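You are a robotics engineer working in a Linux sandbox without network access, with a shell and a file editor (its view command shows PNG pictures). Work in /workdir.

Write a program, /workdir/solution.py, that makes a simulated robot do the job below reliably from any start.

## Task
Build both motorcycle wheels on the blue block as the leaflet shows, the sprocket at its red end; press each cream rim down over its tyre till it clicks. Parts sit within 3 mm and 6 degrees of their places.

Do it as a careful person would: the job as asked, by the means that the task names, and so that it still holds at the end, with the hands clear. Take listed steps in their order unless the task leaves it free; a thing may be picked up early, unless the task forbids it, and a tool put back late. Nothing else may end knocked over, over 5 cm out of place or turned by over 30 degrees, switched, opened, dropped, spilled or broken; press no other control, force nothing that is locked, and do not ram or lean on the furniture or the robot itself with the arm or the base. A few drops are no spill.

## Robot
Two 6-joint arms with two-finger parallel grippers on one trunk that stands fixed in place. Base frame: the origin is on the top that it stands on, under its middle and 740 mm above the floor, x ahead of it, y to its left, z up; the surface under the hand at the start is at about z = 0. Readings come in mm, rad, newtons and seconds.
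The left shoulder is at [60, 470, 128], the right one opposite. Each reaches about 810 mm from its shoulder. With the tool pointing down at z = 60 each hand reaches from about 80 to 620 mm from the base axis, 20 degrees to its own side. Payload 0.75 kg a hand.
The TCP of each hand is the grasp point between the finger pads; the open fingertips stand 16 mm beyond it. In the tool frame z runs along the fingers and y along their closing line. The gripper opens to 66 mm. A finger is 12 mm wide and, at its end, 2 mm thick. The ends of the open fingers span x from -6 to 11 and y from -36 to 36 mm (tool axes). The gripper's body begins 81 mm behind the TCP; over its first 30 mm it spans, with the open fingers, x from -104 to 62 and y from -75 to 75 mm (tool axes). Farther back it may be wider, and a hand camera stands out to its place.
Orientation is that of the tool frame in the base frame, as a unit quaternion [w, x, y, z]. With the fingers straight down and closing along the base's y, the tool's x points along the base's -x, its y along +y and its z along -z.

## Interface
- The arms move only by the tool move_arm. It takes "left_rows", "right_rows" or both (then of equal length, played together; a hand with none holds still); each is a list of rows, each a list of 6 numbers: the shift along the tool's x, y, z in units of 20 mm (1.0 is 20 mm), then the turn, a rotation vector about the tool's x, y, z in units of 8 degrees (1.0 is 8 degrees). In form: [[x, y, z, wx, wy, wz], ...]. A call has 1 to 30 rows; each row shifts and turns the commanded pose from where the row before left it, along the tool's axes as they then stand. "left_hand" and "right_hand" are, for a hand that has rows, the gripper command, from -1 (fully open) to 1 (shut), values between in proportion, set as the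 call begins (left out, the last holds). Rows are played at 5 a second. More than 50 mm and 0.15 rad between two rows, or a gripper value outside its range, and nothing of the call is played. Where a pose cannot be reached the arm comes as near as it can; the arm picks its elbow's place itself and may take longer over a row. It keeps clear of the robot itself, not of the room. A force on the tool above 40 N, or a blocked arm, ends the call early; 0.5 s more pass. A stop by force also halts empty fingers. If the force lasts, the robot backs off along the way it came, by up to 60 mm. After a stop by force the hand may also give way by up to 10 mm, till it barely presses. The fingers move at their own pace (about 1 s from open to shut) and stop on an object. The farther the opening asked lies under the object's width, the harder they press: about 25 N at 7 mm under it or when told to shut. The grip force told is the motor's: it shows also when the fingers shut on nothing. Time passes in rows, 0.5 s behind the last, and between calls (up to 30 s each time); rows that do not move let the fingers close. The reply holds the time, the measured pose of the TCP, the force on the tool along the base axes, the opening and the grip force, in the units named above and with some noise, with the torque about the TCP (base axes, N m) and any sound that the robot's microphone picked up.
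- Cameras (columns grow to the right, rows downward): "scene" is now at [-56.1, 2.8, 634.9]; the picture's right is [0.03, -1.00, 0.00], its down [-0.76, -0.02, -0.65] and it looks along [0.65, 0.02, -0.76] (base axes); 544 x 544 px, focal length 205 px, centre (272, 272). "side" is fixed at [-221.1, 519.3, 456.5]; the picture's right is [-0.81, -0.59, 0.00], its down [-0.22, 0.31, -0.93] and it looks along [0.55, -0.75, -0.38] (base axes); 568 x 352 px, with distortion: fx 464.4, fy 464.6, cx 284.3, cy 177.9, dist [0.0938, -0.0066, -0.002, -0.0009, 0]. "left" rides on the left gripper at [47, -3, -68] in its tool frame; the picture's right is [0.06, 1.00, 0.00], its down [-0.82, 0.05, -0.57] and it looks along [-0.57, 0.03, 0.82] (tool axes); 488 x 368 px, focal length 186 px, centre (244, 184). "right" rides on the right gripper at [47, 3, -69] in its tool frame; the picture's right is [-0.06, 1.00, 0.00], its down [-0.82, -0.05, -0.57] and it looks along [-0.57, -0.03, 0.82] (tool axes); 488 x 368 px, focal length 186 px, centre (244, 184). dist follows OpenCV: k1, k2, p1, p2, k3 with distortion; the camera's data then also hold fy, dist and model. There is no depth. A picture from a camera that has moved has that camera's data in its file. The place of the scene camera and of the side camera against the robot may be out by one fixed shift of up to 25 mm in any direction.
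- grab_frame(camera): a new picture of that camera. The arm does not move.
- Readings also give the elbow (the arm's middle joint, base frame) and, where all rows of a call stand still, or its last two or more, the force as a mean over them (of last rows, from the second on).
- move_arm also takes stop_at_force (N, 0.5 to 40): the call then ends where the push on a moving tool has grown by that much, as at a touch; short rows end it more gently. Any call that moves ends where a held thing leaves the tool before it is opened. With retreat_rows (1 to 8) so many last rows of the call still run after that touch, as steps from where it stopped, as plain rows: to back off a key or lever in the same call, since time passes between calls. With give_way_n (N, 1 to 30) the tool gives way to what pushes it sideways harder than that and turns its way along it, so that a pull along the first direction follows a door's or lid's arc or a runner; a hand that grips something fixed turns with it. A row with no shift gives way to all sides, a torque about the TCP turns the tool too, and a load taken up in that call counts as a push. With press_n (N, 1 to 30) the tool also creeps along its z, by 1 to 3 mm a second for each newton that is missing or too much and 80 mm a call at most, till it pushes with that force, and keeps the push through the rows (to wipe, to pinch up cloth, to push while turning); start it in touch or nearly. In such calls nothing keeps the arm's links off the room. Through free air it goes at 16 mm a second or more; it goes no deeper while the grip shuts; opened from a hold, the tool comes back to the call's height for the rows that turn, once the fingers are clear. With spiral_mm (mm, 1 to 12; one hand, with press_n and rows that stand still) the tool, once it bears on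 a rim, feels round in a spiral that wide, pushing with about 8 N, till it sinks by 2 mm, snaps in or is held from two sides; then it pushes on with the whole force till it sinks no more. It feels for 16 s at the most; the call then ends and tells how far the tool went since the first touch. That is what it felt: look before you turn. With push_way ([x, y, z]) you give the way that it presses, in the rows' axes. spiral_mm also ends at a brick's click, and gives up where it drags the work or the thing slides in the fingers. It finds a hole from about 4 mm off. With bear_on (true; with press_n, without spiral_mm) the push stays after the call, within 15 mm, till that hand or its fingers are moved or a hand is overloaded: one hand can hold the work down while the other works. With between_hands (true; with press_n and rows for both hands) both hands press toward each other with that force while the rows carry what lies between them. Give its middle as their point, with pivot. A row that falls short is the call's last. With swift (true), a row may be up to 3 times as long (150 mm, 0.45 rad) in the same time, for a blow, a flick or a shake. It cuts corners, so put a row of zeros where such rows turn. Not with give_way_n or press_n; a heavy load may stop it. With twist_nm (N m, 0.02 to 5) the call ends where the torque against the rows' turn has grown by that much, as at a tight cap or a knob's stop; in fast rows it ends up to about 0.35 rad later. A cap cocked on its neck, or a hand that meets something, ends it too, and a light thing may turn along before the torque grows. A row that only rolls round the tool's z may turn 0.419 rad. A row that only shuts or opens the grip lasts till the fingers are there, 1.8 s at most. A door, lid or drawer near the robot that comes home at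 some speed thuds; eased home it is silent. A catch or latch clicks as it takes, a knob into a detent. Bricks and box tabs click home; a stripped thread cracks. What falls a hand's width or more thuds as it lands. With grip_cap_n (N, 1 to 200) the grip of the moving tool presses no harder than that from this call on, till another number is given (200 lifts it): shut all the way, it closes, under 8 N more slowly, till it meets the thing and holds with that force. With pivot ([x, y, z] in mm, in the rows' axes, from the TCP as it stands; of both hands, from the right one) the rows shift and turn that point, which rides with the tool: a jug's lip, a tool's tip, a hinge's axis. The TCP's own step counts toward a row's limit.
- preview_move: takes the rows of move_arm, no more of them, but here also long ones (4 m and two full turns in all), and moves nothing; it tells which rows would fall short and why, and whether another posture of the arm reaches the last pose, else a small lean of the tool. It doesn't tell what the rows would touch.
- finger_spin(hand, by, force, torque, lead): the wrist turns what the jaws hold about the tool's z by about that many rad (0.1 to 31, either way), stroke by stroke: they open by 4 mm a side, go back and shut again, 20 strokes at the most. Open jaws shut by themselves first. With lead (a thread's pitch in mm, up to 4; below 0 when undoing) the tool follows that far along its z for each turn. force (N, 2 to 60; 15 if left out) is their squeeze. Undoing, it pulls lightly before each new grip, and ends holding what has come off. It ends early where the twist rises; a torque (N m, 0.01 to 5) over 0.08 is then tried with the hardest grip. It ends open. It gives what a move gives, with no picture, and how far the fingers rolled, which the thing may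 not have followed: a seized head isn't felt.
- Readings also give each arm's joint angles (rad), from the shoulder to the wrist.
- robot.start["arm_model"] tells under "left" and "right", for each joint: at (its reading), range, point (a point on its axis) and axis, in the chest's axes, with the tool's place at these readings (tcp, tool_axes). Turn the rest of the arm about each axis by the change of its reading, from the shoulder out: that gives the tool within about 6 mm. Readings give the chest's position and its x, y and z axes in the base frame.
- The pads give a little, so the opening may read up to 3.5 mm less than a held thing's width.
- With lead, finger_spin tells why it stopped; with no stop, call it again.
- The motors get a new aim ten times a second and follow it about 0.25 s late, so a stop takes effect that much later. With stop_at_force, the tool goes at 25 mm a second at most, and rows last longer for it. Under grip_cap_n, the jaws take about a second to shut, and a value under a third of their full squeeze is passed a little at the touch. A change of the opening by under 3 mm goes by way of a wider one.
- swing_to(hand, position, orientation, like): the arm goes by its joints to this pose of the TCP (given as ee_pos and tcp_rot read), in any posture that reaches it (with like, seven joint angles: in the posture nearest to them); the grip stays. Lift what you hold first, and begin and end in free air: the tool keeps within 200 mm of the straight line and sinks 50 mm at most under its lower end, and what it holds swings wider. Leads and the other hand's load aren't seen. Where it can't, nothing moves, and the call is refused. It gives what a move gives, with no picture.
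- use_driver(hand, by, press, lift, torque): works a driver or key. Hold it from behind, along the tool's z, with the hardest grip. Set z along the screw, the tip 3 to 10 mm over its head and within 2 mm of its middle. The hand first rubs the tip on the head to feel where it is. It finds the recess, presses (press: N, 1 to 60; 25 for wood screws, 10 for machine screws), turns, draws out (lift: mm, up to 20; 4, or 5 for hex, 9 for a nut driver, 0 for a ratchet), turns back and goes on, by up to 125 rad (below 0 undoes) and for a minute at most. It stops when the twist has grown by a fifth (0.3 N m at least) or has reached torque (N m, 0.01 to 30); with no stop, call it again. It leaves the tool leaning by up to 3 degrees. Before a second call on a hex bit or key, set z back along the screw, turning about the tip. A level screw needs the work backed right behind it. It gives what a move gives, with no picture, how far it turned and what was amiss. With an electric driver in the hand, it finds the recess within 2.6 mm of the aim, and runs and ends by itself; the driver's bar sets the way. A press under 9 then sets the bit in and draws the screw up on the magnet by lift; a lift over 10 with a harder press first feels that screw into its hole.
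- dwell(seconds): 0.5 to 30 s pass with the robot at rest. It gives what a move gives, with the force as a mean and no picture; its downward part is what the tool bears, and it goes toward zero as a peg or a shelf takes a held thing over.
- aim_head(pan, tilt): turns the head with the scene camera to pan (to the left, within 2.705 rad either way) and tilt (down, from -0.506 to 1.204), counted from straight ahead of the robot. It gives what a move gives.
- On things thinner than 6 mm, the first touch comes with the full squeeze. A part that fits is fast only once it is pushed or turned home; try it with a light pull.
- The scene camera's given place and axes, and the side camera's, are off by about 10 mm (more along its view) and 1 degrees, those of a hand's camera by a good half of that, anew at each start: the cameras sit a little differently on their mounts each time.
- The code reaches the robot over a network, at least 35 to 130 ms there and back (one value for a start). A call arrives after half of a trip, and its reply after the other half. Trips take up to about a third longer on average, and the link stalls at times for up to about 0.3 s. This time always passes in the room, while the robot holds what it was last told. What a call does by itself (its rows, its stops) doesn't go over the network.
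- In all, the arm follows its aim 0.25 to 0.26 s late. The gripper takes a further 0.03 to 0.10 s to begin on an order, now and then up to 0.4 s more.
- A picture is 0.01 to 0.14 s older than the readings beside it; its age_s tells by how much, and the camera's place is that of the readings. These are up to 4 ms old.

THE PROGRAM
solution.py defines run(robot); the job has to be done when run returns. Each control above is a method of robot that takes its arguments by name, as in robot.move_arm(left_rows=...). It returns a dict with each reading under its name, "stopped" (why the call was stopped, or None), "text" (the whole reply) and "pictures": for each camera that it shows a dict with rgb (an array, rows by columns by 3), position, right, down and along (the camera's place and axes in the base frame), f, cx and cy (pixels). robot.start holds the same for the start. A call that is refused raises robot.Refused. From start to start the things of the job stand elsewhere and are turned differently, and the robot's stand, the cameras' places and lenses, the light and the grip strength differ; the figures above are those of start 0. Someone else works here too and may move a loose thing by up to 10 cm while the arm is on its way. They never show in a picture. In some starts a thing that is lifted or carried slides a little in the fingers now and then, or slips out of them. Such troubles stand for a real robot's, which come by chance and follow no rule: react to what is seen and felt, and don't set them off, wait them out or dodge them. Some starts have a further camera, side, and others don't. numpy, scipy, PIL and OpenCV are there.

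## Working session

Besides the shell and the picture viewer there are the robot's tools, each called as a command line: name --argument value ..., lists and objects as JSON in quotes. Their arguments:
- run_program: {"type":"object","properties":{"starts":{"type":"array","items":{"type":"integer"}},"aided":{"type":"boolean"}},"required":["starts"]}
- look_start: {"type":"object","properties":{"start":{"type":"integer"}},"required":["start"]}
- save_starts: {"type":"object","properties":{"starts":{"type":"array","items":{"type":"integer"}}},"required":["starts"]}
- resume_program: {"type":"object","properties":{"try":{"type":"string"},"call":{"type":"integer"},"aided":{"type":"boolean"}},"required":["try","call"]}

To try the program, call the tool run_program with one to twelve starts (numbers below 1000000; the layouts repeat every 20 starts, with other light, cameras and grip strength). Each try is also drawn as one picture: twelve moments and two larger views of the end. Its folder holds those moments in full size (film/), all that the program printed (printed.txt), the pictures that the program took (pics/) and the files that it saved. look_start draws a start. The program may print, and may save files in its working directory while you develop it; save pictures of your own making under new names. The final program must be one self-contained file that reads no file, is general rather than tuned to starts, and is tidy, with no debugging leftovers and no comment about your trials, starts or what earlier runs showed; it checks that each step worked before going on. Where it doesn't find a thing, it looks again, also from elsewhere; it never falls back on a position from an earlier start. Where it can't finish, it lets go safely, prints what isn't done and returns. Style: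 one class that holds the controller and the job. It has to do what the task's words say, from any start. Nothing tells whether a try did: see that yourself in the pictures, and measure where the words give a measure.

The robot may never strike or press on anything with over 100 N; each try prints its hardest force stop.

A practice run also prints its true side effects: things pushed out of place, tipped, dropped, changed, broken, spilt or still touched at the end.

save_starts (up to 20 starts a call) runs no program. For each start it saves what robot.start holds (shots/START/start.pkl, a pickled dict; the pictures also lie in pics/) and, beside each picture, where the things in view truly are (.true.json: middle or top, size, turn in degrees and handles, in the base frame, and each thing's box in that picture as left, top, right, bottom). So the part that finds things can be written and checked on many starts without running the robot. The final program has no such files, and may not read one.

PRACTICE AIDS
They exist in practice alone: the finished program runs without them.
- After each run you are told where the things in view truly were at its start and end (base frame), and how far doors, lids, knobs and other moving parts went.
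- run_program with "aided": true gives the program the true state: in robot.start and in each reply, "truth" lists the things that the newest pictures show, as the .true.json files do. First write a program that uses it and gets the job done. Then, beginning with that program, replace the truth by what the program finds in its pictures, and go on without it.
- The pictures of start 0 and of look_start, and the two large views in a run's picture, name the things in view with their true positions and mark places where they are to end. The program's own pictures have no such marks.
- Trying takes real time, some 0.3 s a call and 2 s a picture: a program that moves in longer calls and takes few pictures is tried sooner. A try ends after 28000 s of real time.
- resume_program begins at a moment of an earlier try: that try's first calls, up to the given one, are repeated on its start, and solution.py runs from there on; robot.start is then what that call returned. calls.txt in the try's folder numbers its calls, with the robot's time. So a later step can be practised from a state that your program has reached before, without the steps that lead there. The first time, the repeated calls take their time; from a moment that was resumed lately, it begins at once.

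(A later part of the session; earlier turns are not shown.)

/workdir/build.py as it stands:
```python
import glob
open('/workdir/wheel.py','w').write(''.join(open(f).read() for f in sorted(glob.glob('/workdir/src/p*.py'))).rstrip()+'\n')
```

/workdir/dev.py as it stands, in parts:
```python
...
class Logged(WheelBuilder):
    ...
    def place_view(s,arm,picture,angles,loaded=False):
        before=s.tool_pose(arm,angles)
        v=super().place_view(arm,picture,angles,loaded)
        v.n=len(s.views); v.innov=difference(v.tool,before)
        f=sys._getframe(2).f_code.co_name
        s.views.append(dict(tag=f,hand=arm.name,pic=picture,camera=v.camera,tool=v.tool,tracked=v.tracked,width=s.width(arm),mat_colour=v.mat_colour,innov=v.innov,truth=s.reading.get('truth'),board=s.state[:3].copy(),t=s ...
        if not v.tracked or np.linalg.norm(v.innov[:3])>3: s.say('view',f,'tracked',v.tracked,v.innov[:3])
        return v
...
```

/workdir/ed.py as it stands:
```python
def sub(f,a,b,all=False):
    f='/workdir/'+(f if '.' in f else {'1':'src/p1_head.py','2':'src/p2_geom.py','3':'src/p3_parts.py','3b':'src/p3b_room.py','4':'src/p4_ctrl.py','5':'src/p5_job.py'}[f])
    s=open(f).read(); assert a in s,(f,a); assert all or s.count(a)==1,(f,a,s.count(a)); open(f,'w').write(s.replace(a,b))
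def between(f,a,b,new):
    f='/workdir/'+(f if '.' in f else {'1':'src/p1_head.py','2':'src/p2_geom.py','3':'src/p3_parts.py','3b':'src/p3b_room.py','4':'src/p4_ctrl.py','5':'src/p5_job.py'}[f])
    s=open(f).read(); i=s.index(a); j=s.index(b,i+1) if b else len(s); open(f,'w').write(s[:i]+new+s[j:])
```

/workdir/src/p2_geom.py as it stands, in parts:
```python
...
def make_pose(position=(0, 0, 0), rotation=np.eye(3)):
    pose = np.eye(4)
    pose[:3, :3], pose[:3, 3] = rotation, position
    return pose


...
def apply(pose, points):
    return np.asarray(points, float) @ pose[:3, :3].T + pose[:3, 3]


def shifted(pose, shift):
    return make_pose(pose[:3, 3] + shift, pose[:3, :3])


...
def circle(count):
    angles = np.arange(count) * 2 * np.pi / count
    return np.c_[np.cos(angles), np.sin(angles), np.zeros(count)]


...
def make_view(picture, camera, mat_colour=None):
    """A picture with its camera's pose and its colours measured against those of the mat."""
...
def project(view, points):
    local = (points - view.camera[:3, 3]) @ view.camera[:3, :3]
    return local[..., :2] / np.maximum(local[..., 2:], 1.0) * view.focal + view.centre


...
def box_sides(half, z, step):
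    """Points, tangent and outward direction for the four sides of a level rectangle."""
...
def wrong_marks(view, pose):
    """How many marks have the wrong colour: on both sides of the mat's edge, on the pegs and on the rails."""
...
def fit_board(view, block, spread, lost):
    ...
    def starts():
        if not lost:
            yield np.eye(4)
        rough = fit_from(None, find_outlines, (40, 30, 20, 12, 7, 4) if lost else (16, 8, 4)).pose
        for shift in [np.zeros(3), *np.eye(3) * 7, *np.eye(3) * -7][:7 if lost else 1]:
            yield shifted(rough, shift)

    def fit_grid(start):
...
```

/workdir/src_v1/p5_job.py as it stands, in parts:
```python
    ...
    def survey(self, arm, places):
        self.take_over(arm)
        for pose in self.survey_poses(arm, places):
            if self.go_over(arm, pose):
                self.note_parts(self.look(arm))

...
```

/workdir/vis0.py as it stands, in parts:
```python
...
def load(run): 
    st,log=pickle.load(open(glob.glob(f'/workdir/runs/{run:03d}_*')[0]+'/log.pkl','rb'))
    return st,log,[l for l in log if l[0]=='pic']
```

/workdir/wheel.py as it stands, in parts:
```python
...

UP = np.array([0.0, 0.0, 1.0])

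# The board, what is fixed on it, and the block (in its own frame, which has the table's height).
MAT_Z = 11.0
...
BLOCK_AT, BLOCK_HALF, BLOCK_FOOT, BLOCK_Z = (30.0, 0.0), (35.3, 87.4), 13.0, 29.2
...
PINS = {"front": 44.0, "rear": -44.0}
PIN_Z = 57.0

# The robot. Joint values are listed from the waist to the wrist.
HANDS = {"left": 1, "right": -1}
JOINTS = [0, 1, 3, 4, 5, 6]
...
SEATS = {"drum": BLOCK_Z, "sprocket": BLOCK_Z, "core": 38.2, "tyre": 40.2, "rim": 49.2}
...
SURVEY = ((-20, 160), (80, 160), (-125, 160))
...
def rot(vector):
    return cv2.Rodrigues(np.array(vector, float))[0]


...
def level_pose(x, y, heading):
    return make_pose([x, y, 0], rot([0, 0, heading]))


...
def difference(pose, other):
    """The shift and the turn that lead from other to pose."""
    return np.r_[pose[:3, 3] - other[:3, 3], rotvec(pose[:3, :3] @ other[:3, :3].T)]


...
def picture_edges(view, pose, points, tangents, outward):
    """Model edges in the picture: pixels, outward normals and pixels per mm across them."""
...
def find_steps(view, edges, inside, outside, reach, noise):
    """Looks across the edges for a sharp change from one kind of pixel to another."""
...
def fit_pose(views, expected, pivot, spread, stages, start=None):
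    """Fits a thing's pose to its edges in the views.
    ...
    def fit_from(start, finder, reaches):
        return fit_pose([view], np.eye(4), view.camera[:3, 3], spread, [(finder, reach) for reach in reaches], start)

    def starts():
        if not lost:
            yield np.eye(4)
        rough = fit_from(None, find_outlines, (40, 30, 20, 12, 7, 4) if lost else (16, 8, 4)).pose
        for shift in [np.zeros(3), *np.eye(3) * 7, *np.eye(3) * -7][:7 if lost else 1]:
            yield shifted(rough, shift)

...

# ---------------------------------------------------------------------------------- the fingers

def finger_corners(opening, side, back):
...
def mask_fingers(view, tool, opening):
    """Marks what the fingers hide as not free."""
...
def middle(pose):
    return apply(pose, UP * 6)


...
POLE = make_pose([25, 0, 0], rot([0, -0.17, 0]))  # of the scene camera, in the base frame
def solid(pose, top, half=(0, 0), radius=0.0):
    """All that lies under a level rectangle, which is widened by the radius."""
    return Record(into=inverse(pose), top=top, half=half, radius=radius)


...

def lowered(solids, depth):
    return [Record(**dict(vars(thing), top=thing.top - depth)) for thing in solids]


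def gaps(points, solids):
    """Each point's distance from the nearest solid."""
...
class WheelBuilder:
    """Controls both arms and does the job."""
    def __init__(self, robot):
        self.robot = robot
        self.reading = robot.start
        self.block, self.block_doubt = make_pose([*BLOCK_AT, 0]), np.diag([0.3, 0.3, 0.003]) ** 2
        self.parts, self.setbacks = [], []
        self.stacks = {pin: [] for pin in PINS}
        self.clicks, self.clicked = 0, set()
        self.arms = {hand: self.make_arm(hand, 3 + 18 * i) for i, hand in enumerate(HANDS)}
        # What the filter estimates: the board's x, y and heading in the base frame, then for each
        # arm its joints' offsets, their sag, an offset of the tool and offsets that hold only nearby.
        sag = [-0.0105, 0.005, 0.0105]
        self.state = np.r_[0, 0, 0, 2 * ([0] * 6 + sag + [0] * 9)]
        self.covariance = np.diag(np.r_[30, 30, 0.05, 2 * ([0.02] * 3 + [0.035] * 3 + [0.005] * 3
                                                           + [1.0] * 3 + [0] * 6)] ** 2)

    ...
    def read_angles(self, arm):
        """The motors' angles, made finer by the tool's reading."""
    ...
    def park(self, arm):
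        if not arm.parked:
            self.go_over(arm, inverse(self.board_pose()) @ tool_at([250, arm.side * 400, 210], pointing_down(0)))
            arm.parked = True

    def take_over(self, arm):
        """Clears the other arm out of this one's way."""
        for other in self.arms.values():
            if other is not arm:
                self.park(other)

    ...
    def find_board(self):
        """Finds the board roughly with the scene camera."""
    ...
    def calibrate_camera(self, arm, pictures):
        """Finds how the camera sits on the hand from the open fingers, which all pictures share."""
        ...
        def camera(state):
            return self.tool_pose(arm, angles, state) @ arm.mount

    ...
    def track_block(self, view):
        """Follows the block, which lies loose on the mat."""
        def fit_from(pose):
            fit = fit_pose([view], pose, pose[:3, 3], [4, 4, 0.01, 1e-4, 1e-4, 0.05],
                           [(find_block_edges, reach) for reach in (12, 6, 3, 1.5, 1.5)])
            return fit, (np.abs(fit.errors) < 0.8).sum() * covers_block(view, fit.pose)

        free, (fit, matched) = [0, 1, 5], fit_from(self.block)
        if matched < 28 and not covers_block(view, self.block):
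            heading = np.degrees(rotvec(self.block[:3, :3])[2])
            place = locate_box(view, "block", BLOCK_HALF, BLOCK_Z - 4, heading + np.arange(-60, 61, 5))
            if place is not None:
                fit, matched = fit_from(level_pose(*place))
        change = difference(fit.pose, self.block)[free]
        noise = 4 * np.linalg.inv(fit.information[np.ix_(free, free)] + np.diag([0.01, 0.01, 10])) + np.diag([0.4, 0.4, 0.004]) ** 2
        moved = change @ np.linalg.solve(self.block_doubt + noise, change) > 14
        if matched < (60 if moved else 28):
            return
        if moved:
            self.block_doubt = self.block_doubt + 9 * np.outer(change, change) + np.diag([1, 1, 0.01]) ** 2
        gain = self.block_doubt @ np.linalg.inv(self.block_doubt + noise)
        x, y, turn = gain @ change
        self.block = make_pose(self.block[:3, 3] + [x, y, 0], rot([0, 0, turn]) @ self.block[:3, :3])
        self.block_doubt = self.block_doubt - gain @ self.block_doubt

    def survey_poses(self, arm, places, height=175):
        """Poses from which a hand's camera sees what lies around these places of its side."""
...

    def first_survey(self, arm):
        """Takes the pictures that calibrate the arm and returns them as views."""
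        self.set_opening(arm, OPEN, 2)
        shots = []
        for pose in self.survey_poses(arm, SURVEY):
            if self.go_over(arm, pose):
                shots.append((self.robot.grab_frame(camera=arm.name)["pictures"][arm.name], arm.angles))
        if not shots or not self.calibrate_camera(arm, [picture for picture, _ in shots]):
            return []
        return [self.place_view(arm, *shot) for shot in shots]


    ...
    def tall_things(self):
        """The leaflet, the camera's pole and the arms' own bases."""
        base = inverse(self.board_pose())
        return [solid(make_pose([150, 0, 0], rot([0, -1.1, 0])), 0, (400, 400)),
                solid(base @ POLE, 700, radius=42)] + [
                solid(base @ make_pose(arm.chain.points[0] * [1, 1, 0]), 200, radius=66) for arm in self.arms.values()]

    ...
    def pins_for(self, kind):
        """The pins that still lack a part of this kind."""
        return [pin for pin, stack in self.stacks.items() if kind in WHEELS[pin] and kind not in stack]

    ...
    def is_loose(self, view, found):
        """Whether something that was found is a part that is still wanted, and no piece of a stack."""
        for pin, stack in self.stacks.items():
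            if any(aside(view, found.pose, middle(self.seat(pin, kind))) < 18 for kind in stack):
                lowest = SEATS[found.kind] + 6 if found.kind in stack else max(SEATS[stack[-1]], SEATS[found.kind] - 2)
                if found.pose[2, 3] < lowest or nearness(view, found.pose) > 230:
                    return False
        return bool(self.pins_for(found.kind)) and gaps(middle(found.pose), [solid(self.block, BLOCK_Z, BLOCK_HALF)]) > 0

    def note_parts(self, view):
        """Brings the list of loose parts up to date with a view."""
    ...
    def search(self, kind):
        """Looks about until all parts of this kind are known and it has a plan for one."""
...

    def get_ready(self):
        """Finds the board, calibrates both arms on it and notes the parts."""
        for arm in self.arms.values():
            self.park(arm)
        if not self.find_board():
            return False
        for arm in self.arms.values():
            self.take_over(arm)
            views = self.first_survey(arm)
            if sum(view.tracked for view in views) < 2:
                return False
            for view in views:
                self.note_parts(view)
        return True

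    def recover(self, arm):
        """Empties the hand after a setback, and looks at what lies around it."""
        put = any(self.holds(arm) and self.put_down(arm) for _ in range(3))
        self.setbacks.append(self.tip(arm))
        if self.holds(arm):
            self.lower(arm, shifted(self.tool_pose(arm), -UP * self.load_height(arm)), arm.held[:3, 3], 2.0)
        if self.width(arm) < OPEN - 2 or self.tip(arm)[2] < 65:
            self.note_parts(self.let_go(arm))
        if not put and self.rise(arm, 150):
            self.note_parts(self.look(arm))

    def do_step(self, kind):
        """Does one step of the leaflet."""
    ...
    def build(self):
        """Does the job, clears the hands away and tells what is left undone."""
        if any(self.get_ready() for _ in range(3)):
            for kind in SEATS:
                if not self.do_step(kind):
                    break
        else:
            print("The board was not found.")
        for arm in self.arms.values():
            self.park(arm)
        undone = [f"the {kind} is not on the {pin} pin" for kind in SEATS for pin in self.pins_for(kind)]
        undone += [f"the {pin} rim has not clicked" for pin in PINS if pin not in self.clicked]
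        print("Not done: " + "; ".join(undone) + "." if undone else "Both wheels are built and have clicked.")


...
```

```bash
cd /workdir && python3 - <<'E'
import pickle,glob,re,numpy as np
L=pickle.load(open('layouts.pkl','rb'))
print(type(L), (L[0] if not isinstance(L,dict) else list(L.items())[0]))
E
cat shots/0/pics/000_scene.true.json | head -c 1500; ls shots/0 shots/0/pics
```

```text
<class 'list'> (array([325., -50.]), [(0, np.float64(13.0), np.float64(249.0), 0), (1, np.float64(23.0), np.float64(-227.0), 21), (0, np.float64(47.0), np.float64(144.0), 9), (1, np.float64(-119.0), np.float64(-208.0), 22), (2, np.float64(-126.0), np.float64(-70.0), 0), (2, np.float64(-58.0), np.float64(-109.0), 0)])
{"time_s": 0.0, "things": [{"name": "brake drum", "centre": [253.0, -12.0, 23.0], "size": [23.0, 22.0, 9.0], "yaw": -90.0, "tilt": 0, "foot_top_z": [18.0, 27.0], "box": [274, 318, 281, 325]}, {"name": "chain sprocket", "centre": [253.0, -80.0, 23.0], "size": [29.0, 29.0, 9.0], "yaw": -90.0, "tilt": 0, "foot_top_z": [18.0, 27.0], "box": [293, 318, 303, 327]}, {"name": "grey wheel core", "centre": [338.0, 199.0, 5.0], "size": [47.0, 47.0, 13.0], "yaw": 2.0, "tilt": 0, "foot_top_z": [-1.0, 12.0], "box": [213, 296, 226, 308]}, {"name": "treaded tyre", "centre": [348.0, -277.0, 15.0], "size": [62.0, 62.0, 12.0], "yaw": 43.0, "tilt": 21, "foot_top_z": [-6.0, 36.0], "box": [343, 292, 359, 307]}, {"name": "grey wheel core", "centre": [372.0, 94.0, 20.0], "size": [47.0, 47.0, 13.0], "yaw": -32.0, "tilt": 9, "foot_top_z": [8.0, 32.0], "box": [242, 286, 255, 298]}, {"name": "treaded tyre", "centre": [206.0, -258.0, 16.0], "size": [62.0, 62.0, 12.0], "yaw": 23.0, "tilt": 22, "foot_top_z": [-5.0, 36.0], "box": [347, 327, 365, 348]}, {"name": "cream wheel rim", "centre": [199.0,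 -120.0, 17.0], "size": [47.0, 47.0, 15.0], "yaw": 5.0, "tilt": 0, "foot_top_z": [10.0, 25.0], "box": [305, 332, 320, 346]}, {"name": "cream wheel rim", "centre": [267.0, -159.0, 17.0], "size": [47.0, 47.0, 15.0], "yaw": 99.0, "tilt": 0, "foot_top_z": [10.0, 25.0], "box": [314, 313, 329, 326]}, {"name": "wheel block", "centre": [355.0, -50.0, 34.0], "size": [176.0, 72.0, 46.0], "yaw": -90.0, "tilt": 0, "foot_top_z":shots/0:
pics
start.pkl

shots/0/pics:
000_left.json
000_left.png
000_left.true.json
000_right.json
000_right.png
000_right.true.json
000_scene.json
000_scene.png
000_scene.true.json
000_side.json
000_side.png
000_side.true.json
```

```bash
cd /workdir && cat > mv.py <<'E'
import pickle,glob,re,numpy as np,sys,os
L=pickle.load(open('layouts.pkl','rb'))
K=['core','tyre','rim']; n=0
for d in sorted(glob.glob('runs/0[2-9]*_start*')):
    if not os.path.exists(d+'/trace.txt') or d[5:8] in('022','023'): continue
    st=int(d.split('start')[1]); lay=L[st%20][1]; n+=1
    bad=set(); seen=[]
    for line in open(d+'/trace.txt'):
        m=re.search(r'pick (left|right) (\w+)\[\s*([-\d.]+)\s+([-\d.]+)\s+([-\d.]+)\s*\]',line)
        if m: kind=m.group(2); p=np.array([float(m.group(i)) for i in(3,4)])
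        if '-> mount False' in line: bad.add(kind)
        if m and kind not in bad:
            c=[np.array(l[1:3]) for l in lay if kind in K and l[0]==K.index(kind)] or [np.array({'drum':(-72,38),'sprocket':(-72,-30)}[kind])]
            dd=min(np.linalg.norm(x-p) for x in c)
            if dd>20: print(d,kind,p.round(),round(dd),[x.round() for x in c])
print(n)
E
python3 mv.py; python3 - <<'E'
import pickle,numpy as np
L=pickle.load(open('/workdir/layouts.pkl','rb'))
print([(l[0],int(l[1]),int(l[2])) for b,lay in L for l in lay if l[1]>50])
E
```

```text
runs/020_start11 core [-26. 318.] 91 [array([-159., -104.]), array([-78., 243.])]
runs/020_start6 core [-90. 158.] 29 [array([ 47., 252.]), array([-88., 187.])]
runs/021_start11 rim [  89. -260.] 84 [array([ -2., 208.]), array([   6., -249.])]
runs/021_start13 core [ 83. 306.] 95 [array([   1., -142.]), array([ -1., 262.])]
runs/024_start29 tyre [  53. -287.] 84 [array([  98., -216.]), array([ -52., -182.])]
36
[(0, 106, 249), (1, 91, -157), (1, 96, -181), (0, 119, 234), (0, 114, -122), (1, 84, -248), (0, 70, 160), (0, 61, 236), (2, 72, -211), (0, 98, 219), (1, 85, -263), (0, 111, 84), (1, 98, -216), (0, 96, 248), (1, 106, -198), (2, 51, 256), (1, 105, -147), (1, 88, -175), (1, 60, -267), (1, 58, -149), (0, 60, 249), (0, 117, 124), (0, 97, 209), (1, 86, -261), (2, 114, 137), (0, 89, 207), (2, 110, -85)]
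```

```bash
cd /workdir && cat > t36.py <<'E'
import sys,pickle,glob,json; sys.path.insert(0,'/workdir')
from dev import *
T={}
for i in range(20):
    th={t['name']:t for f in glob.glob('shots/%d/pics/*.true.json'%i) for t in json.load(open(f))['things']}
    l,b=th['wheel leaflet'],th['wheel project board']
    T[i]=(np.array(l['centre'])-[*b['centre'][:2],0],l['yaw']+90)
    if i<2: print(l)
print({k:(v[0].tolist(),v[1]) for k,v in T.items()})
pickle.dump(T,open('leaf.pkl','wb'))
print([d for d in glob.glob('runs/*/log.pkl')][-50:].__len__())
ims=[]
for st in (30,33,34):
    V=pickle.load(open('runs/027_start%d/log.pkl'%st,'rb'))['views']
    row=[]
    for v in (V[1],V[4]):
        view=make_view(v['pic'],v['camera'],v['mat_colour']); im=v['pic']['rgb'].copy()
        c,yaw=T[st%20]
        P=make_pose(c,rot([0,0,np.radians(yaw)])@rot([0,-np.radians(60),0]))
        for pts,_,_ in box_sides((148.5,210),0,8):
            for p in project(view,apply(P,pts)): cv2.circle(im,tuple(int(x) for x in p),1,(255,0,0),-1)
        row.append(im)
    ims.append(np.hstack(row))
cv2.imwrite('v/a.png',np.vstack(ims)[...,::-1])
E
python3 t36.py
```

```text
{'name': 'wheel leaflet', 'centre': [592.0, -75.0, 133.0], 'size': [420.0, 193.0, 265.0], 'yaw': -88.0, 'tilt': 0, 'foot_top_z': [0.0, 265.0], 'box': [0, 171, 218, 368]}
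{'name': 'wheel leaflet', 'centre': [596.0, -22.0, 133.0], 'size': [420.0, 193.0, 265.0], 'yaw': -92.0, 'tilt': 0, 'foot_top_z': [0.0, 265.0], 'box': [0, 148, 191, 318]}Traceback (most recent call last):
  File "/workdir/t36.py", line 6, in <module>
    l,b=th['wheel leaflet'],th['wheel project board']
        ~~^^^^^^^^^^^^^^^^^
KeyError: 'wheel leaflet'
```

```bash
cd /workdir && sed -i "s#glob.glob('shots/%d/pics/\*.true.json'%i)#sum((glob.glob('shots/%d/pics/*.true.json'%j) for j in (i,i+40,i+60)),[])#; s#    l,b=th\['wheel leaflet'\]#    if 'wheel leaflet' not in th: continue\n    l,b=th['wheel leaflet']#" t36.py && python3 t36.py
```

```text
{'name': 'wheel leaflet', 'centre': [592.0, -75.0, 133.0], 'size': [420.0, 193.0, 265.0], 'yaw': -88.0, 'tilt': 0, 'foot_top_z': [0.0, 265.0], 'box': [0, 181, 228, 368]}
{'name': 'wheel leaflet', 'centre': [596.0, -22.0, 133.0], 'size': [420.0, 193.0, 265.0], 'yaw': -92.0, 'tilt': 0, 'foot_top_z': [0.0, 265.0], 'box': [0, 152, 173, 341]}
{0: ([267.0, -25.0, 133.0], 2.0), 1: ([271.0, -22.0, 133.0], -2.0), 2: ([283.0, 27.0, 133.0], 1.0), 3: ([280.0, 45.0, 133.0], 2.0), 4: ([259.0, -73.0, 133.0], 1.0), 5: ([259.0, 30.0, 133.0], 0.0), 6: ([281.0, 72.0, 133.0], 3.0), 7: ([261.0, -69.0, 133.0], -3.0), 8: ([264.0, 32.0, 133.0], -3.0), 9: ([265.0, 10.0, 133.0], -6.0), 11: ([276.0, 17.0, 133.0], 2.0), 12: ([271.0, -28.0, 133.0], -5.0), 13: ([281.0, 72.0, 133.0], 1.0), 14: ([264.0, -55.0, 133.0], 6.0), 15: ([270.0, -37.0, 133.0], -3.0), 16: ([280.0, 55.0, 133.0], 1.0), 17: ([272.0, -46.0, 133.0], 1.0), 18: ([263.0, -65.0, 133.0], 4.0), 19: ([278.0, 2.0, 133.0], 1.0)}
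50Traceback (most recent call last):
  File "/workdir/t36.py", line 19, in <module>
    c,yaw=T[st%20]
          ~^^^^^^^
KeyError: 10
```

```bash
cd /workdir && sed -i "s#for st in (30,33,34)#for st in (31,33,34)#" t36.py && python3 t36.py >/dev/null && echo ok
```

```text
ok
```

View /workdir/v/a.png

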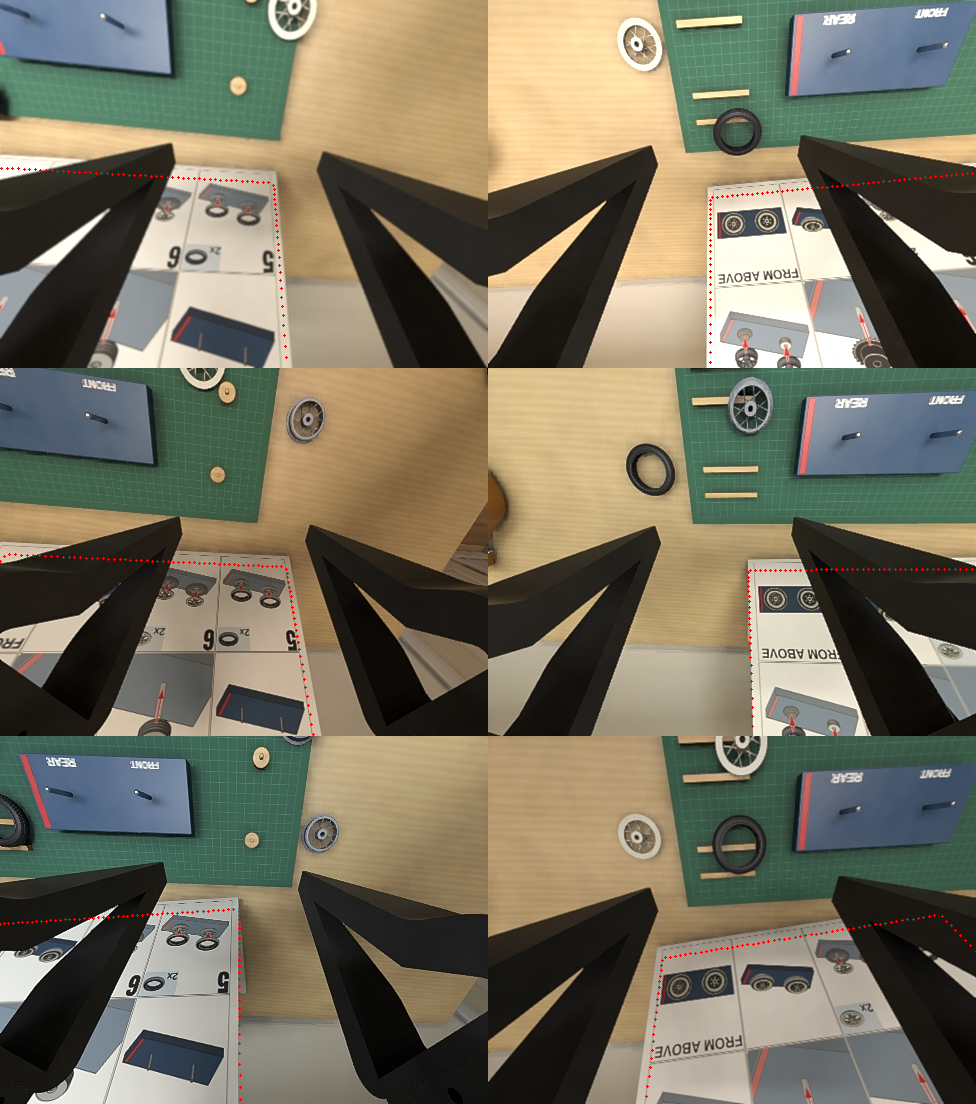

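```bash
cd /workdir && cat > e8.py <<'E'
from ed import *
sub('1','''PIN_Z = 57.0
''','''PIN_Z = 57.0
# The leaflet stands behind the board and leans back. Its frame lies in the middle of its foot.
LEAFLET_X, LEAFLET_HALF, LEAFLET_TILT = 175.0, 210.0, 1.08
''')
sub('2','''# ---------------------------------------------------------------------------------- the fingers
''','''def find_leaflet_edges(view, pose, reach):
    """The leaflet's foot and the lower ends of its sides, against the table."""
    across, slope = np.eye(3)[1], rot([0, -LEAFLET_TILT, 0])[:, 0]
    sides = [(np.outer(np.arange(-200, 201, 10), across), across, [-1, 0, 0])]
    sides += [(np.outer(np.arange(5, 80, 5), slope) + out * LEAFLET_HALF, slope, out) for out in (across, -across)]
    return np.vstack([find_steps(view, picture_edges(view, pose, *side), view.masks["part"], view.masks["wood"],
                                 reach, max(1.5, reach / 3)) for side in sides])


def fit_leaflet(views):
    """The leaflet's pose, or None if the views don't tell it well."""
    fits = [fit_pose(views, pose, pose[:3, 3], [15, 50, 0.01, 1e-4, 1e-4, 0.07],
                     [(find_leaflet_edges, reach) for reach in (30, 20, 10, 5, 3)])
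            for pose in (make_pose([LEAFLET_X, y, 0]) for y in (0, -50, 50))]
    fit = max(fits, key=lambda fit: (np.abs(fit.errors) < 2).sum())
    doubt = np.diag(np.linalg.inv(fit.information[np.ix_(LEVEL, LEVEL)] + 1e-6 * np.eye(3))) ** 0.5
    return fit.pose if (doubt < [0.6, 0.6, 0.006]).all() else None


# ---------------------------------------------------------------------------------- the fingers
''')
sub('1','UP = np.array([0.0, 0.0, 1.0])\n','UP = np.array([0.0, 0.0, 1.0])\nLEVEL = [0, 1, 5]  # of a shift and a turn, the three that keep a thing on the table\n')
sub('4','''        free, (fit, matched) = [0, 1, 5], fit_from(self.block)''','''        fit, matched = fit_from(self.block)''')
sub('4','''difference(fit.pose, self.block)[free]''','''difference(fit.pose, self.block)[LEVEL]''')
sub('4','''np.ix_(free, free)''','''np.ix_(LEVEL, LEVEL)''')
E
python3 e8.py && python3 build.py && cat > t37.py <<'E'
import sys,pickle,glob,json,time; sys.path.insert(0,'/workdir')
from dev import *
import wheel
T=pickle.load(open('leaf.pkl','rb'))
for f in sorted(glob.glob('runs/02*/log.pkl')):
    st=int(f.split('start')[1].split('/')[0])
    if st%20 not in T: continue
    try: V=pickle.load(open(f,'rb'))['views'][:6]
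    except Exception as e: print(f,e); continue
    views=[]
    for v in V:
        if not v['tracked']: continue
        view=make_view(v['pic'],v['camera'],v['mat_colour']); mask_fingers(view,v['tool'],v['width']); views.append(view)
    t=time.time(); p=fit_leaflet(views); t=time.time()-t
    c,yaw=T[st%20]; true=level_pose(c[0],c[1],np.radians(yaw))@make_pose([-96.5,0,0])
    if p is None: print(f,None); continue
    e=difference(p,true)
    ed=[find_leaflet_edges(v,p,2) for v in views]; ed=np.vstack(ed)
    print(f[5:-8],e[:2],'%.1f'%np.degrees(e[5]),'foot',(ed[:,2]==0).sum(),'sides',(ed[:,1]>205).sum(),(ed[:,1]<-205).sum(),'%.2f'%t)
E
python3 t37.py
```

```text
020_start5 [4.45 0.65] -0.3 foot 149 sides 36 45 0.10
020_start7 [4.77 0.16] -0.1 foot 133 sides 45 30 0.10
020_start8 [5.77 1.09] -0.0 foot 132 sides 45 45 0.10Traceback (most recent call last):
  File "/workdir/t37.py", line 14, in <module>
    t=time.time(); p=fit_leaflet(views); t=time.time()-t
                     ~~~~~~~~~~~^^^^^^^
  File "/workdir/wheel.py", line 446, in fit_leaflet
    fits = [fit_pose(views, pose, pose[:3, 3], [15, 50, 0.01, 1e-4, 1e-4, 0.07],
            ~~~~~~~~^^^^^^^^^^^^^^^^^^^^^^^^^^^^^^^^^^^^^^^^^^^^^^^^^^^^^^^^^^^^
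                     [(find_leaflet_edges, reach) for reach in (30, 20, 10, 5, 3)])
                     ^^^^^^^^^^^^^^^^^^^^^^^^^^^^^^^^^^^^^^^^^^^^^^^^^^^^^^^^^^^^^^
  File "/workdir/wheel.py", line 290, in fit_pose
    noise = np.vstack(found)[:, 7]
            ~~~~~~~~~^^^^^^^
    return _nx.concatenate(arrs, 0, dtype=dtype, casting=casting)
           ~~~~~~~~~~~~~~~^^^^^^^^^^^^^^^^^^^^^^^^^^^^^^^^^^^^^^^
ValueError: need at least one array to concatenate
```

```bash
cd /workdir && sed -i 's/    t=time.time(); p=fit_leaflet/    if not views: continue\n    t=time.time(); p=fit_leaflet/' t37.py && python3 t37.py
```

```text
020_start5 [4.45 0.65] -0.3 foot 149 sides 36 45 0.11
020_start7 [4.77 0.16] -0.1 foot 133 sides 45 30 0.10
020_start8 [5.77 1.09] -0.0 foot 132 sides 45 45 0.10
021_start13 [5.72 1.01] 0.3 foot 117 sides 45 38 0.10
021_start14 [ 5.91 -0.33] -0.4 foot 129 sides 30 41 0.10
021_start15 [ 4.91 -1.09] 0.1 foot 126 sides 45 45 0.10
021_start9 [ 4.62 -0.6 ] 0.2 foot 130 sides 45 46 0.10
022_start19 [5.1  0.58] 0.1 foot 133 sides 45 45 0.10
024_start21 [5.44 0.24] -0.6 foot 137 sides 45 45 0.10
024_start22 [5.26 1.27] -0.6 foot 130 sides 45 45 0.10
024_start23 [5.87 1.19] 0.4 foot 122 sides 45 45 0.09
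024_start24 [ 5.44 -1.53] -0.5 foot 112 sides 22 45 0.10
024_start25 [4.82 1.04] -0.2 foot 136 sides 45 45 0.10
024_start26 [5.5  0.19] 0.4 foot 132 sides 33 45 0.10
024_start27 [4.56 0.26] -0.4 foot 128 sides 45 30 0.10
024_start28 [5.1  0.98] 0.0 foot 138 sides 49 45 0.10
024_start29 [ 4.47 -0.55] 0.5 foot 140 sides 45 45 0.10
027_start31 [5.48 0.54] -0.2 foot 127 sides 45 45 0.09
027_start32 [ 5.76 -0.28] -0.3 foot 129 sides 45 42 0.09
027_start33 [5.72 0.27] 0.4 foot 109 sides 45 45 0.09
027_start34 [ 6.21 -0.79] -0.6 foot 148 sides 26 45 0.09
027_start35 [ 5.3  -1.44] 0.1 foot 119 sides 45 45 0.09
027_start36 [ 5.39 -0.36] 0.8 foot 134 sides 45 45 0.10
runs/027_start37/log.pkl None
027_start38 [5.36 0.35] -0.7 foot 126 sides 26 30 0.10
027_start39 [ 5.55 -0.13] 0.1 foot 132 sides 45 45 0.10
```

```bash
cd /workdir && cat > e9.py <<'E'
from ed import *
sub('3b','''def lowered(solids''','''def leaflet_solid(pose, margin, half):
    return solid(pose @ make_pose(rotation=rot([0, -LEAFLET_TILT, 0])), margin, (400, half + margin))


def lowered(solids''')
sub('4','''        self.parts, self.setbacks = [], []
''','''        self.leaflet = leaflet_solid(make_pose([LEAFLET_X, 0, 0]), 22, 2 * LEAFLET_HALF)
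        self.parts, self.setbacks = [], []
''')
sub('5','''        return [solid(make_pose([150, 0, 0], rot([0, -1.1, 0])), 0, (400, 400)),
                solid(base @ POLE, 700, radius=42)] + [
''','''        return [self.leaflet, solid(base @ POLE, 700, radius=42)] + [
''')
sub('5','''        return bool(self.pins_for(found.kind)) and gaps(middle(found.pose), [solid(self.block, BLOCK_Z, BLOCK_HALF)]) > 0
''','''        taken = [solid(self.block, BLOCK_Z, BLOCK_HALF), self.leaflet]
        return bool(self.pins_for(found.kind)) and gaps(middle(found.pose), taken) > 0
''')
between('5','    def get_ready(self):','    def recover','''    def get_ready(self, places):
        """Finds the board, calibrates both arms on it from these places, and notes the leaflet and the parts."""
        for arm in self.arms.values():
            self.park(arm)
        if not self.find_board():
            return False
        views = []
        for arm in self.arms.values():
            self.take_over(arm)
            tracked = [view for view in self.first_survey(arm, places) if view.tracked]
            if len(tracked) < 2:
                return False
            views += tracked
        leaflet = fit_leaflet(views)
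        if leaflet is not None:
            self.leaflet = leaflet_solid(leaflet, 12, LEAFLET_HALF)
        for view in views:
            self.note_parts(view)
        return True

''')
sub('4','def first_survey(self, arm):','def first_survey(self, arm, places):')
sub('4','self.survey_poses(arm, SURVEY):\n            if self.go_over','self.survey_poses(arm, places):\n            if self.go_over')
sub('5','if any(self.get_ready() for _ in range(3)):','if any(self.get_ready(np.add(SURVEY, shift)) for shift in ((0, 0), (-20, -50), (-20, 40))):')
sub('5','print("The board was not found.")','print("The hands could not be calibrated on the board.")')
E
python3 e9.py && python3 build.py && cat > t38.py <<'E'
import sys,pickle,glob,json,time; sys.path.insert(0,'/workdir')
from dev import *
rng=np.random.default_rng(int(sys.argv[1]))
class R: pass
for f in sorted(glob.glob('runs/027*/calls.pkl'))[int(sys.argv[1])::2]:
    start,calls=pickle.load(open(f,'rb'))
    shots={'left':[],'right':[]}; last=None; scene=None
    for n,k,r in calls:
        if n=='move_arm': last=r
        if n=='grab_frame':
            if k['camera']=='scene': scene=scene or r
            elif len(shots[k['camera']])<3: shots[k['camera']].append((r['pictures'][k['camera']],last))
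        if len(shots['right'])==3: break
    del calls
    ref=None; out=[]
    for d in [(0,0,0)]+[(40*np.cos(a),40*np.sin(a),rng.normal()*0.03) for a in np.arange(4)*np.pi/2]+[(70*np.cos(a),70*np.sin(a),rng.normal()*0.03) for a in np.arange(4)*np.pi/2]:
        r=R(); r.start=start; r.grab_frame=lambda camera: scene
        b=WheelBuilder(r); b.find_board(); b.state[:3]+=d; cams=[]; tr=''
        for h,arm in b.arms.items():
            assert b.calibrate_camera(arm,[p for p,_ in shots[h]])
            for p,rd in shots[h]:
                b.reading=rd; b.read_angles(arm); v=b.place_view(arm,p,arm.angles); cams.append(v.camera[:3,3]); 
                tr+='-' if not v.tracked else '+' if ref is None or np.linalg.norm(cams[-1]-ref[len(cams)-1])<3 else 'X'
        if ref is None: ref=cams
        out.append(tr)
    print(f[5:-10],' '.join(out),flush=True)
E
(python3 t38.py 0 > t38a.log 2>&1 & python3 t38.py 1 > t38b.log 2>&1; wait); cat t38a.log t38b.log
```

```text
027_start30 ++++++ ++++++ ++++++ ++++++ ++++++ -X---+ ------ ++++++ -X----
027_start32 ++++++ ++++++ ++++++ ++++++ ++++++ -X--X- ----X- ++++++ -X---+
027_start34 ++++++ ++++++ ++++++ ++++++ -X--X- ++++++ ++++++ ++++++ -X--X-
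027_start36 ++++++ ++++++ ++++++ ++++++ -X--X- ++++++ ++++++ XX-XX- -X----
027_start38 ++++++ ++++++ ++++++ ++++++ ++++++ ++++++ ------ XX--X- -X----
027_start31 ++++++ -X--X- ++++++ ++++++ ++++++ ------ -X--X- ++++++ -X-+++
027_start33 ++++++ ++++++ -X--X- ++++++ ++++++ ++++++ ----X- ++++++ ++++++
027_start35 ++++++ ++++++ -X-+++ ++++++ ++++++ ++++++ ----X- XX-XX- ++++++
027_start37 ++++++ ++++++ ++++++ ++++++ ++++++ ++++++ ----X- XX--X- -X--X-
027_start39 ++++++ ++++++ ++++++ ++++++ -X---- ++++++ ++++++ -X-XX- -X----
```

```bash
cd /workdir && python3 - <<'E'
from ed import *
sub('2','''        rough = fit_from(None, find_outlines, (40, 30, 20, 12, 7, 4) if lost else (16, 8, 4)).pose
        for shift in [np.zeros(3), *np.eye(3) * 7, *np.eye(3) * -7][:7 if lost else 1]:
            yield shifted(rough, shift)
''','''            yield fit_from(None, find_outlines, (16, 8, 4)).pose
            return
        fits = [fit_from(make_pose(shift), find_outlines, (40, 30, 20, 12, 7, 4)) for shift in [np.zeros(3), *circle(6) * 60]]
        rough = max(fits, key=lambda fit: (np.abs(fit.errors) < 2).sum() - wrong_marks(view, fit.pose)).pose
        for shift in [np.zeros(3), *np.eye(3) * 7, *np.eye(3) * -7]:
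            yield shifted(rough, shift)
''')
E
python3 build.py; time (python3 t38.py 0 > t38a.log 2>&1 & python3 t38.py 1 > t38b.log 2>&1; wait); cat t38a.log t38b.log
```

```text
027_start30 ++++++ ++++++ ++++++ ++++++ ++++++ ++++++ ++++++ ++++++ ++++++
027_start32 ++++++ ++++++ ++++++ ++++++ ++++++ ++++++ ++++++ ++++++ ++++++
027_start34 ++++++ ++++++ ++++++ ++++++ ++++++ ++++++ ++++++ ++++++ ++++++
027_start36 ++++++ ++++++ ++++++ ++++++ ++++++ ++++++ ++++++ ++++++ ++++++
027_start38 ++++++ ++++++ ++++++ ++++++ ++++++ ++++++ ++++++ ++++++ ++++++
027_start31 ++++++ ++++++ ++++++ ++++++ ++++++ ++++++ ++++++ ++++++ ++++++
027_start33 ++++++ ++++++ ++++++ ++++++ ++++++ ++++++ ++++++ ++++++ ++++++
027_start35 ++++++ ++++++ ++++++ ++++++ ++++++ ++++++ ++++++ ++++++ ++++++
027_start37 ++++++ ++++++ ++++++ ++++++ ++++++ ++++++ ++++++ ++++++ ++++++
027_start39 ++++++ ++++++ ++++++ ++++++ ++++++ ++++++ ++++++ ++++++ ++++++
real	0m53.023s
user	1m43.589s
sys	0m1.118s
```

```bash
cd /workdir && python3 - <<'E'
from ed import *
between('2','    def starts():','    def fit_grid','''    def starts():
        if lost:
            shifts = [np.zeros(3), *circle(6) * np.trace(spread[:3, :3]) ** 0.5]
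            fits = [fit_from(make_pose(shift), find_outlines, (40, 30, 20, 12, 7, 4)) for shift in shifts]
            rough = max(fits, key=lambda fit: (np.abs(fit.errors) < 2).sum() - wrong_marks(view, fit.pose)).pose
            yield from (shifted(rough, shift) for shift in [np.zeros(3), *np.eye(3) * 7, *np.eye(3) * -7])
        else:
            yield np.eye(4)
            yield fit_from(None, find_outlines, (16, 8, 4)).pose

''')
between('5','    def build(self):','        undone = [f"the {kind}','''    def assemble(self):
        """Does the leaflet's steps in their order, as far as they work."""
        if not any(self.get_ready(np.add(SURVEY, shift)) for shift in ((0, 0), (-20, -50), (-20, 40))):
            print("The hands could not be calibrated on the board.")
            return
        for kind in SEATS:
            if not self.do_step(kind):
                return

    def build(self):
        """Does the job, clears the hands away and tells what is left undone."""
        try:
            self.assemble()
        except self.robot.Refused as refusal:
            print(f"The robot refused a call: {refusal}")
        for arm in self.arms.values():
            if arm.load:
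                self.recover(arm)
            self.park(arm)
''')
E
python3 build.py; (python3 t38.py 0 > t38a.log 2>&1 & python3 t38.py 1 > t38b.log 2>&1; wait); cat t38a.log t38b.log; tail -32 wheel.py
```

```text
027_start30 ++++++ ++++++ ++++++ ++++++ ++++++ ++++++ ++++++ ++++++ ++++++
027_start32 ++++++ ++++++ ++++++ ++++++ ++++++ ++++++ ++++++ ++++++ ++++++
027_start34 ++++++ ++++++ ++++++ ++++++ ++++++ ++++++ ++++++ ++++++ ++++++
027_start36 ++++++ ++++++ ++++++ ++++++ ++++++ ++++++ ++++++ ++++++ -X----
027_start38 ++++++ ++++++ ++++++ ++++++ ++++++ ++++++ ++++++ ++++++ ++++++
027_start31 ++++++ ++++++ ++++++ ++++++ ++++++ ++++++ ++++++ ++++++ ++++++
027_start33 ++++++ ++++++ ++++++ ++++++ ++++++ ++++++ ---+++ ++++++ ++++++
027_start35 ++++++ ++++++ ++++++ ++++++ ++++++ ++++++ ---+++ ++++++ ++++++
027_start37 ++++++ ++++++ ++++++ ++++++ ++++++ ++++++ ++++++ ++++++ ++++++
027_start39 ++++++ ++++++ ++++++ ++++++ ++++++ ++++++ ++++++ ++++++ -X----
            elif kind == "rim" and plan.pin not in self.clicked:
                self.click_rim(plan.pin)
            if not self.pins_for(kind):
                return True
        return False

    def assemble(self):
        """Does the leaflet's steps in their order, as far as they work."""
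        if not any(self.get_ready(np.add(SURVEY, shift)) for shift in ((0, 0), (-20, -50), (-20, 40))):
            print("The hands could not be calibrated on the board.")
            return
        for kind in SEATS:
            if not self.do_step(kind):
                return

    def build(self):
        """Does the job, clears the hands away and tells what is left undone."""
        try:
            self.assemble()
        except self.robot.Refused as refusal:
            print(f"The robot refused a call: {refusal}")
        for arm in self.arms.values():
            if arm.load:
                self.recover(arm)
            self.park(arm)
        undone = [f"the {kind} is not on the {pin} pin" for kind in SEATS for pin in self.pins_for(kind)]
        undone += [f"the {pin} rim has not clicked" for pin in PINS if pin not in self.clicked]
        print("Not done: " + "; ".join(undone) + "." if undone else "Both wheels are built and have clicked.")


def run(robot):
    WheelBuilder(robot).build()
```

```bash
cd /workdir && sed -i 's/\*circle(6) \* np.trace(spread\[:3, :3\]) \*\* 0.5\]/*circle(6) * 1.5 * np.trace(spread[:3, :3]) ** 0.5]/' src/p2_geom.py && python3 build.py; (python3 t38.py 0 > t38a.log 2>&1 & python3 t38.py 1 > t38b.log 2>&1; wait); cat t38a.log t38b.log | grep -c "X\|-"; rm -rf runs/01[0-7]*/pics runs/02[01]*/calls.pkl; df -h . | tail -1
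```

```text
0
/dev/vda        252G  3.7G   78G   5% /
```

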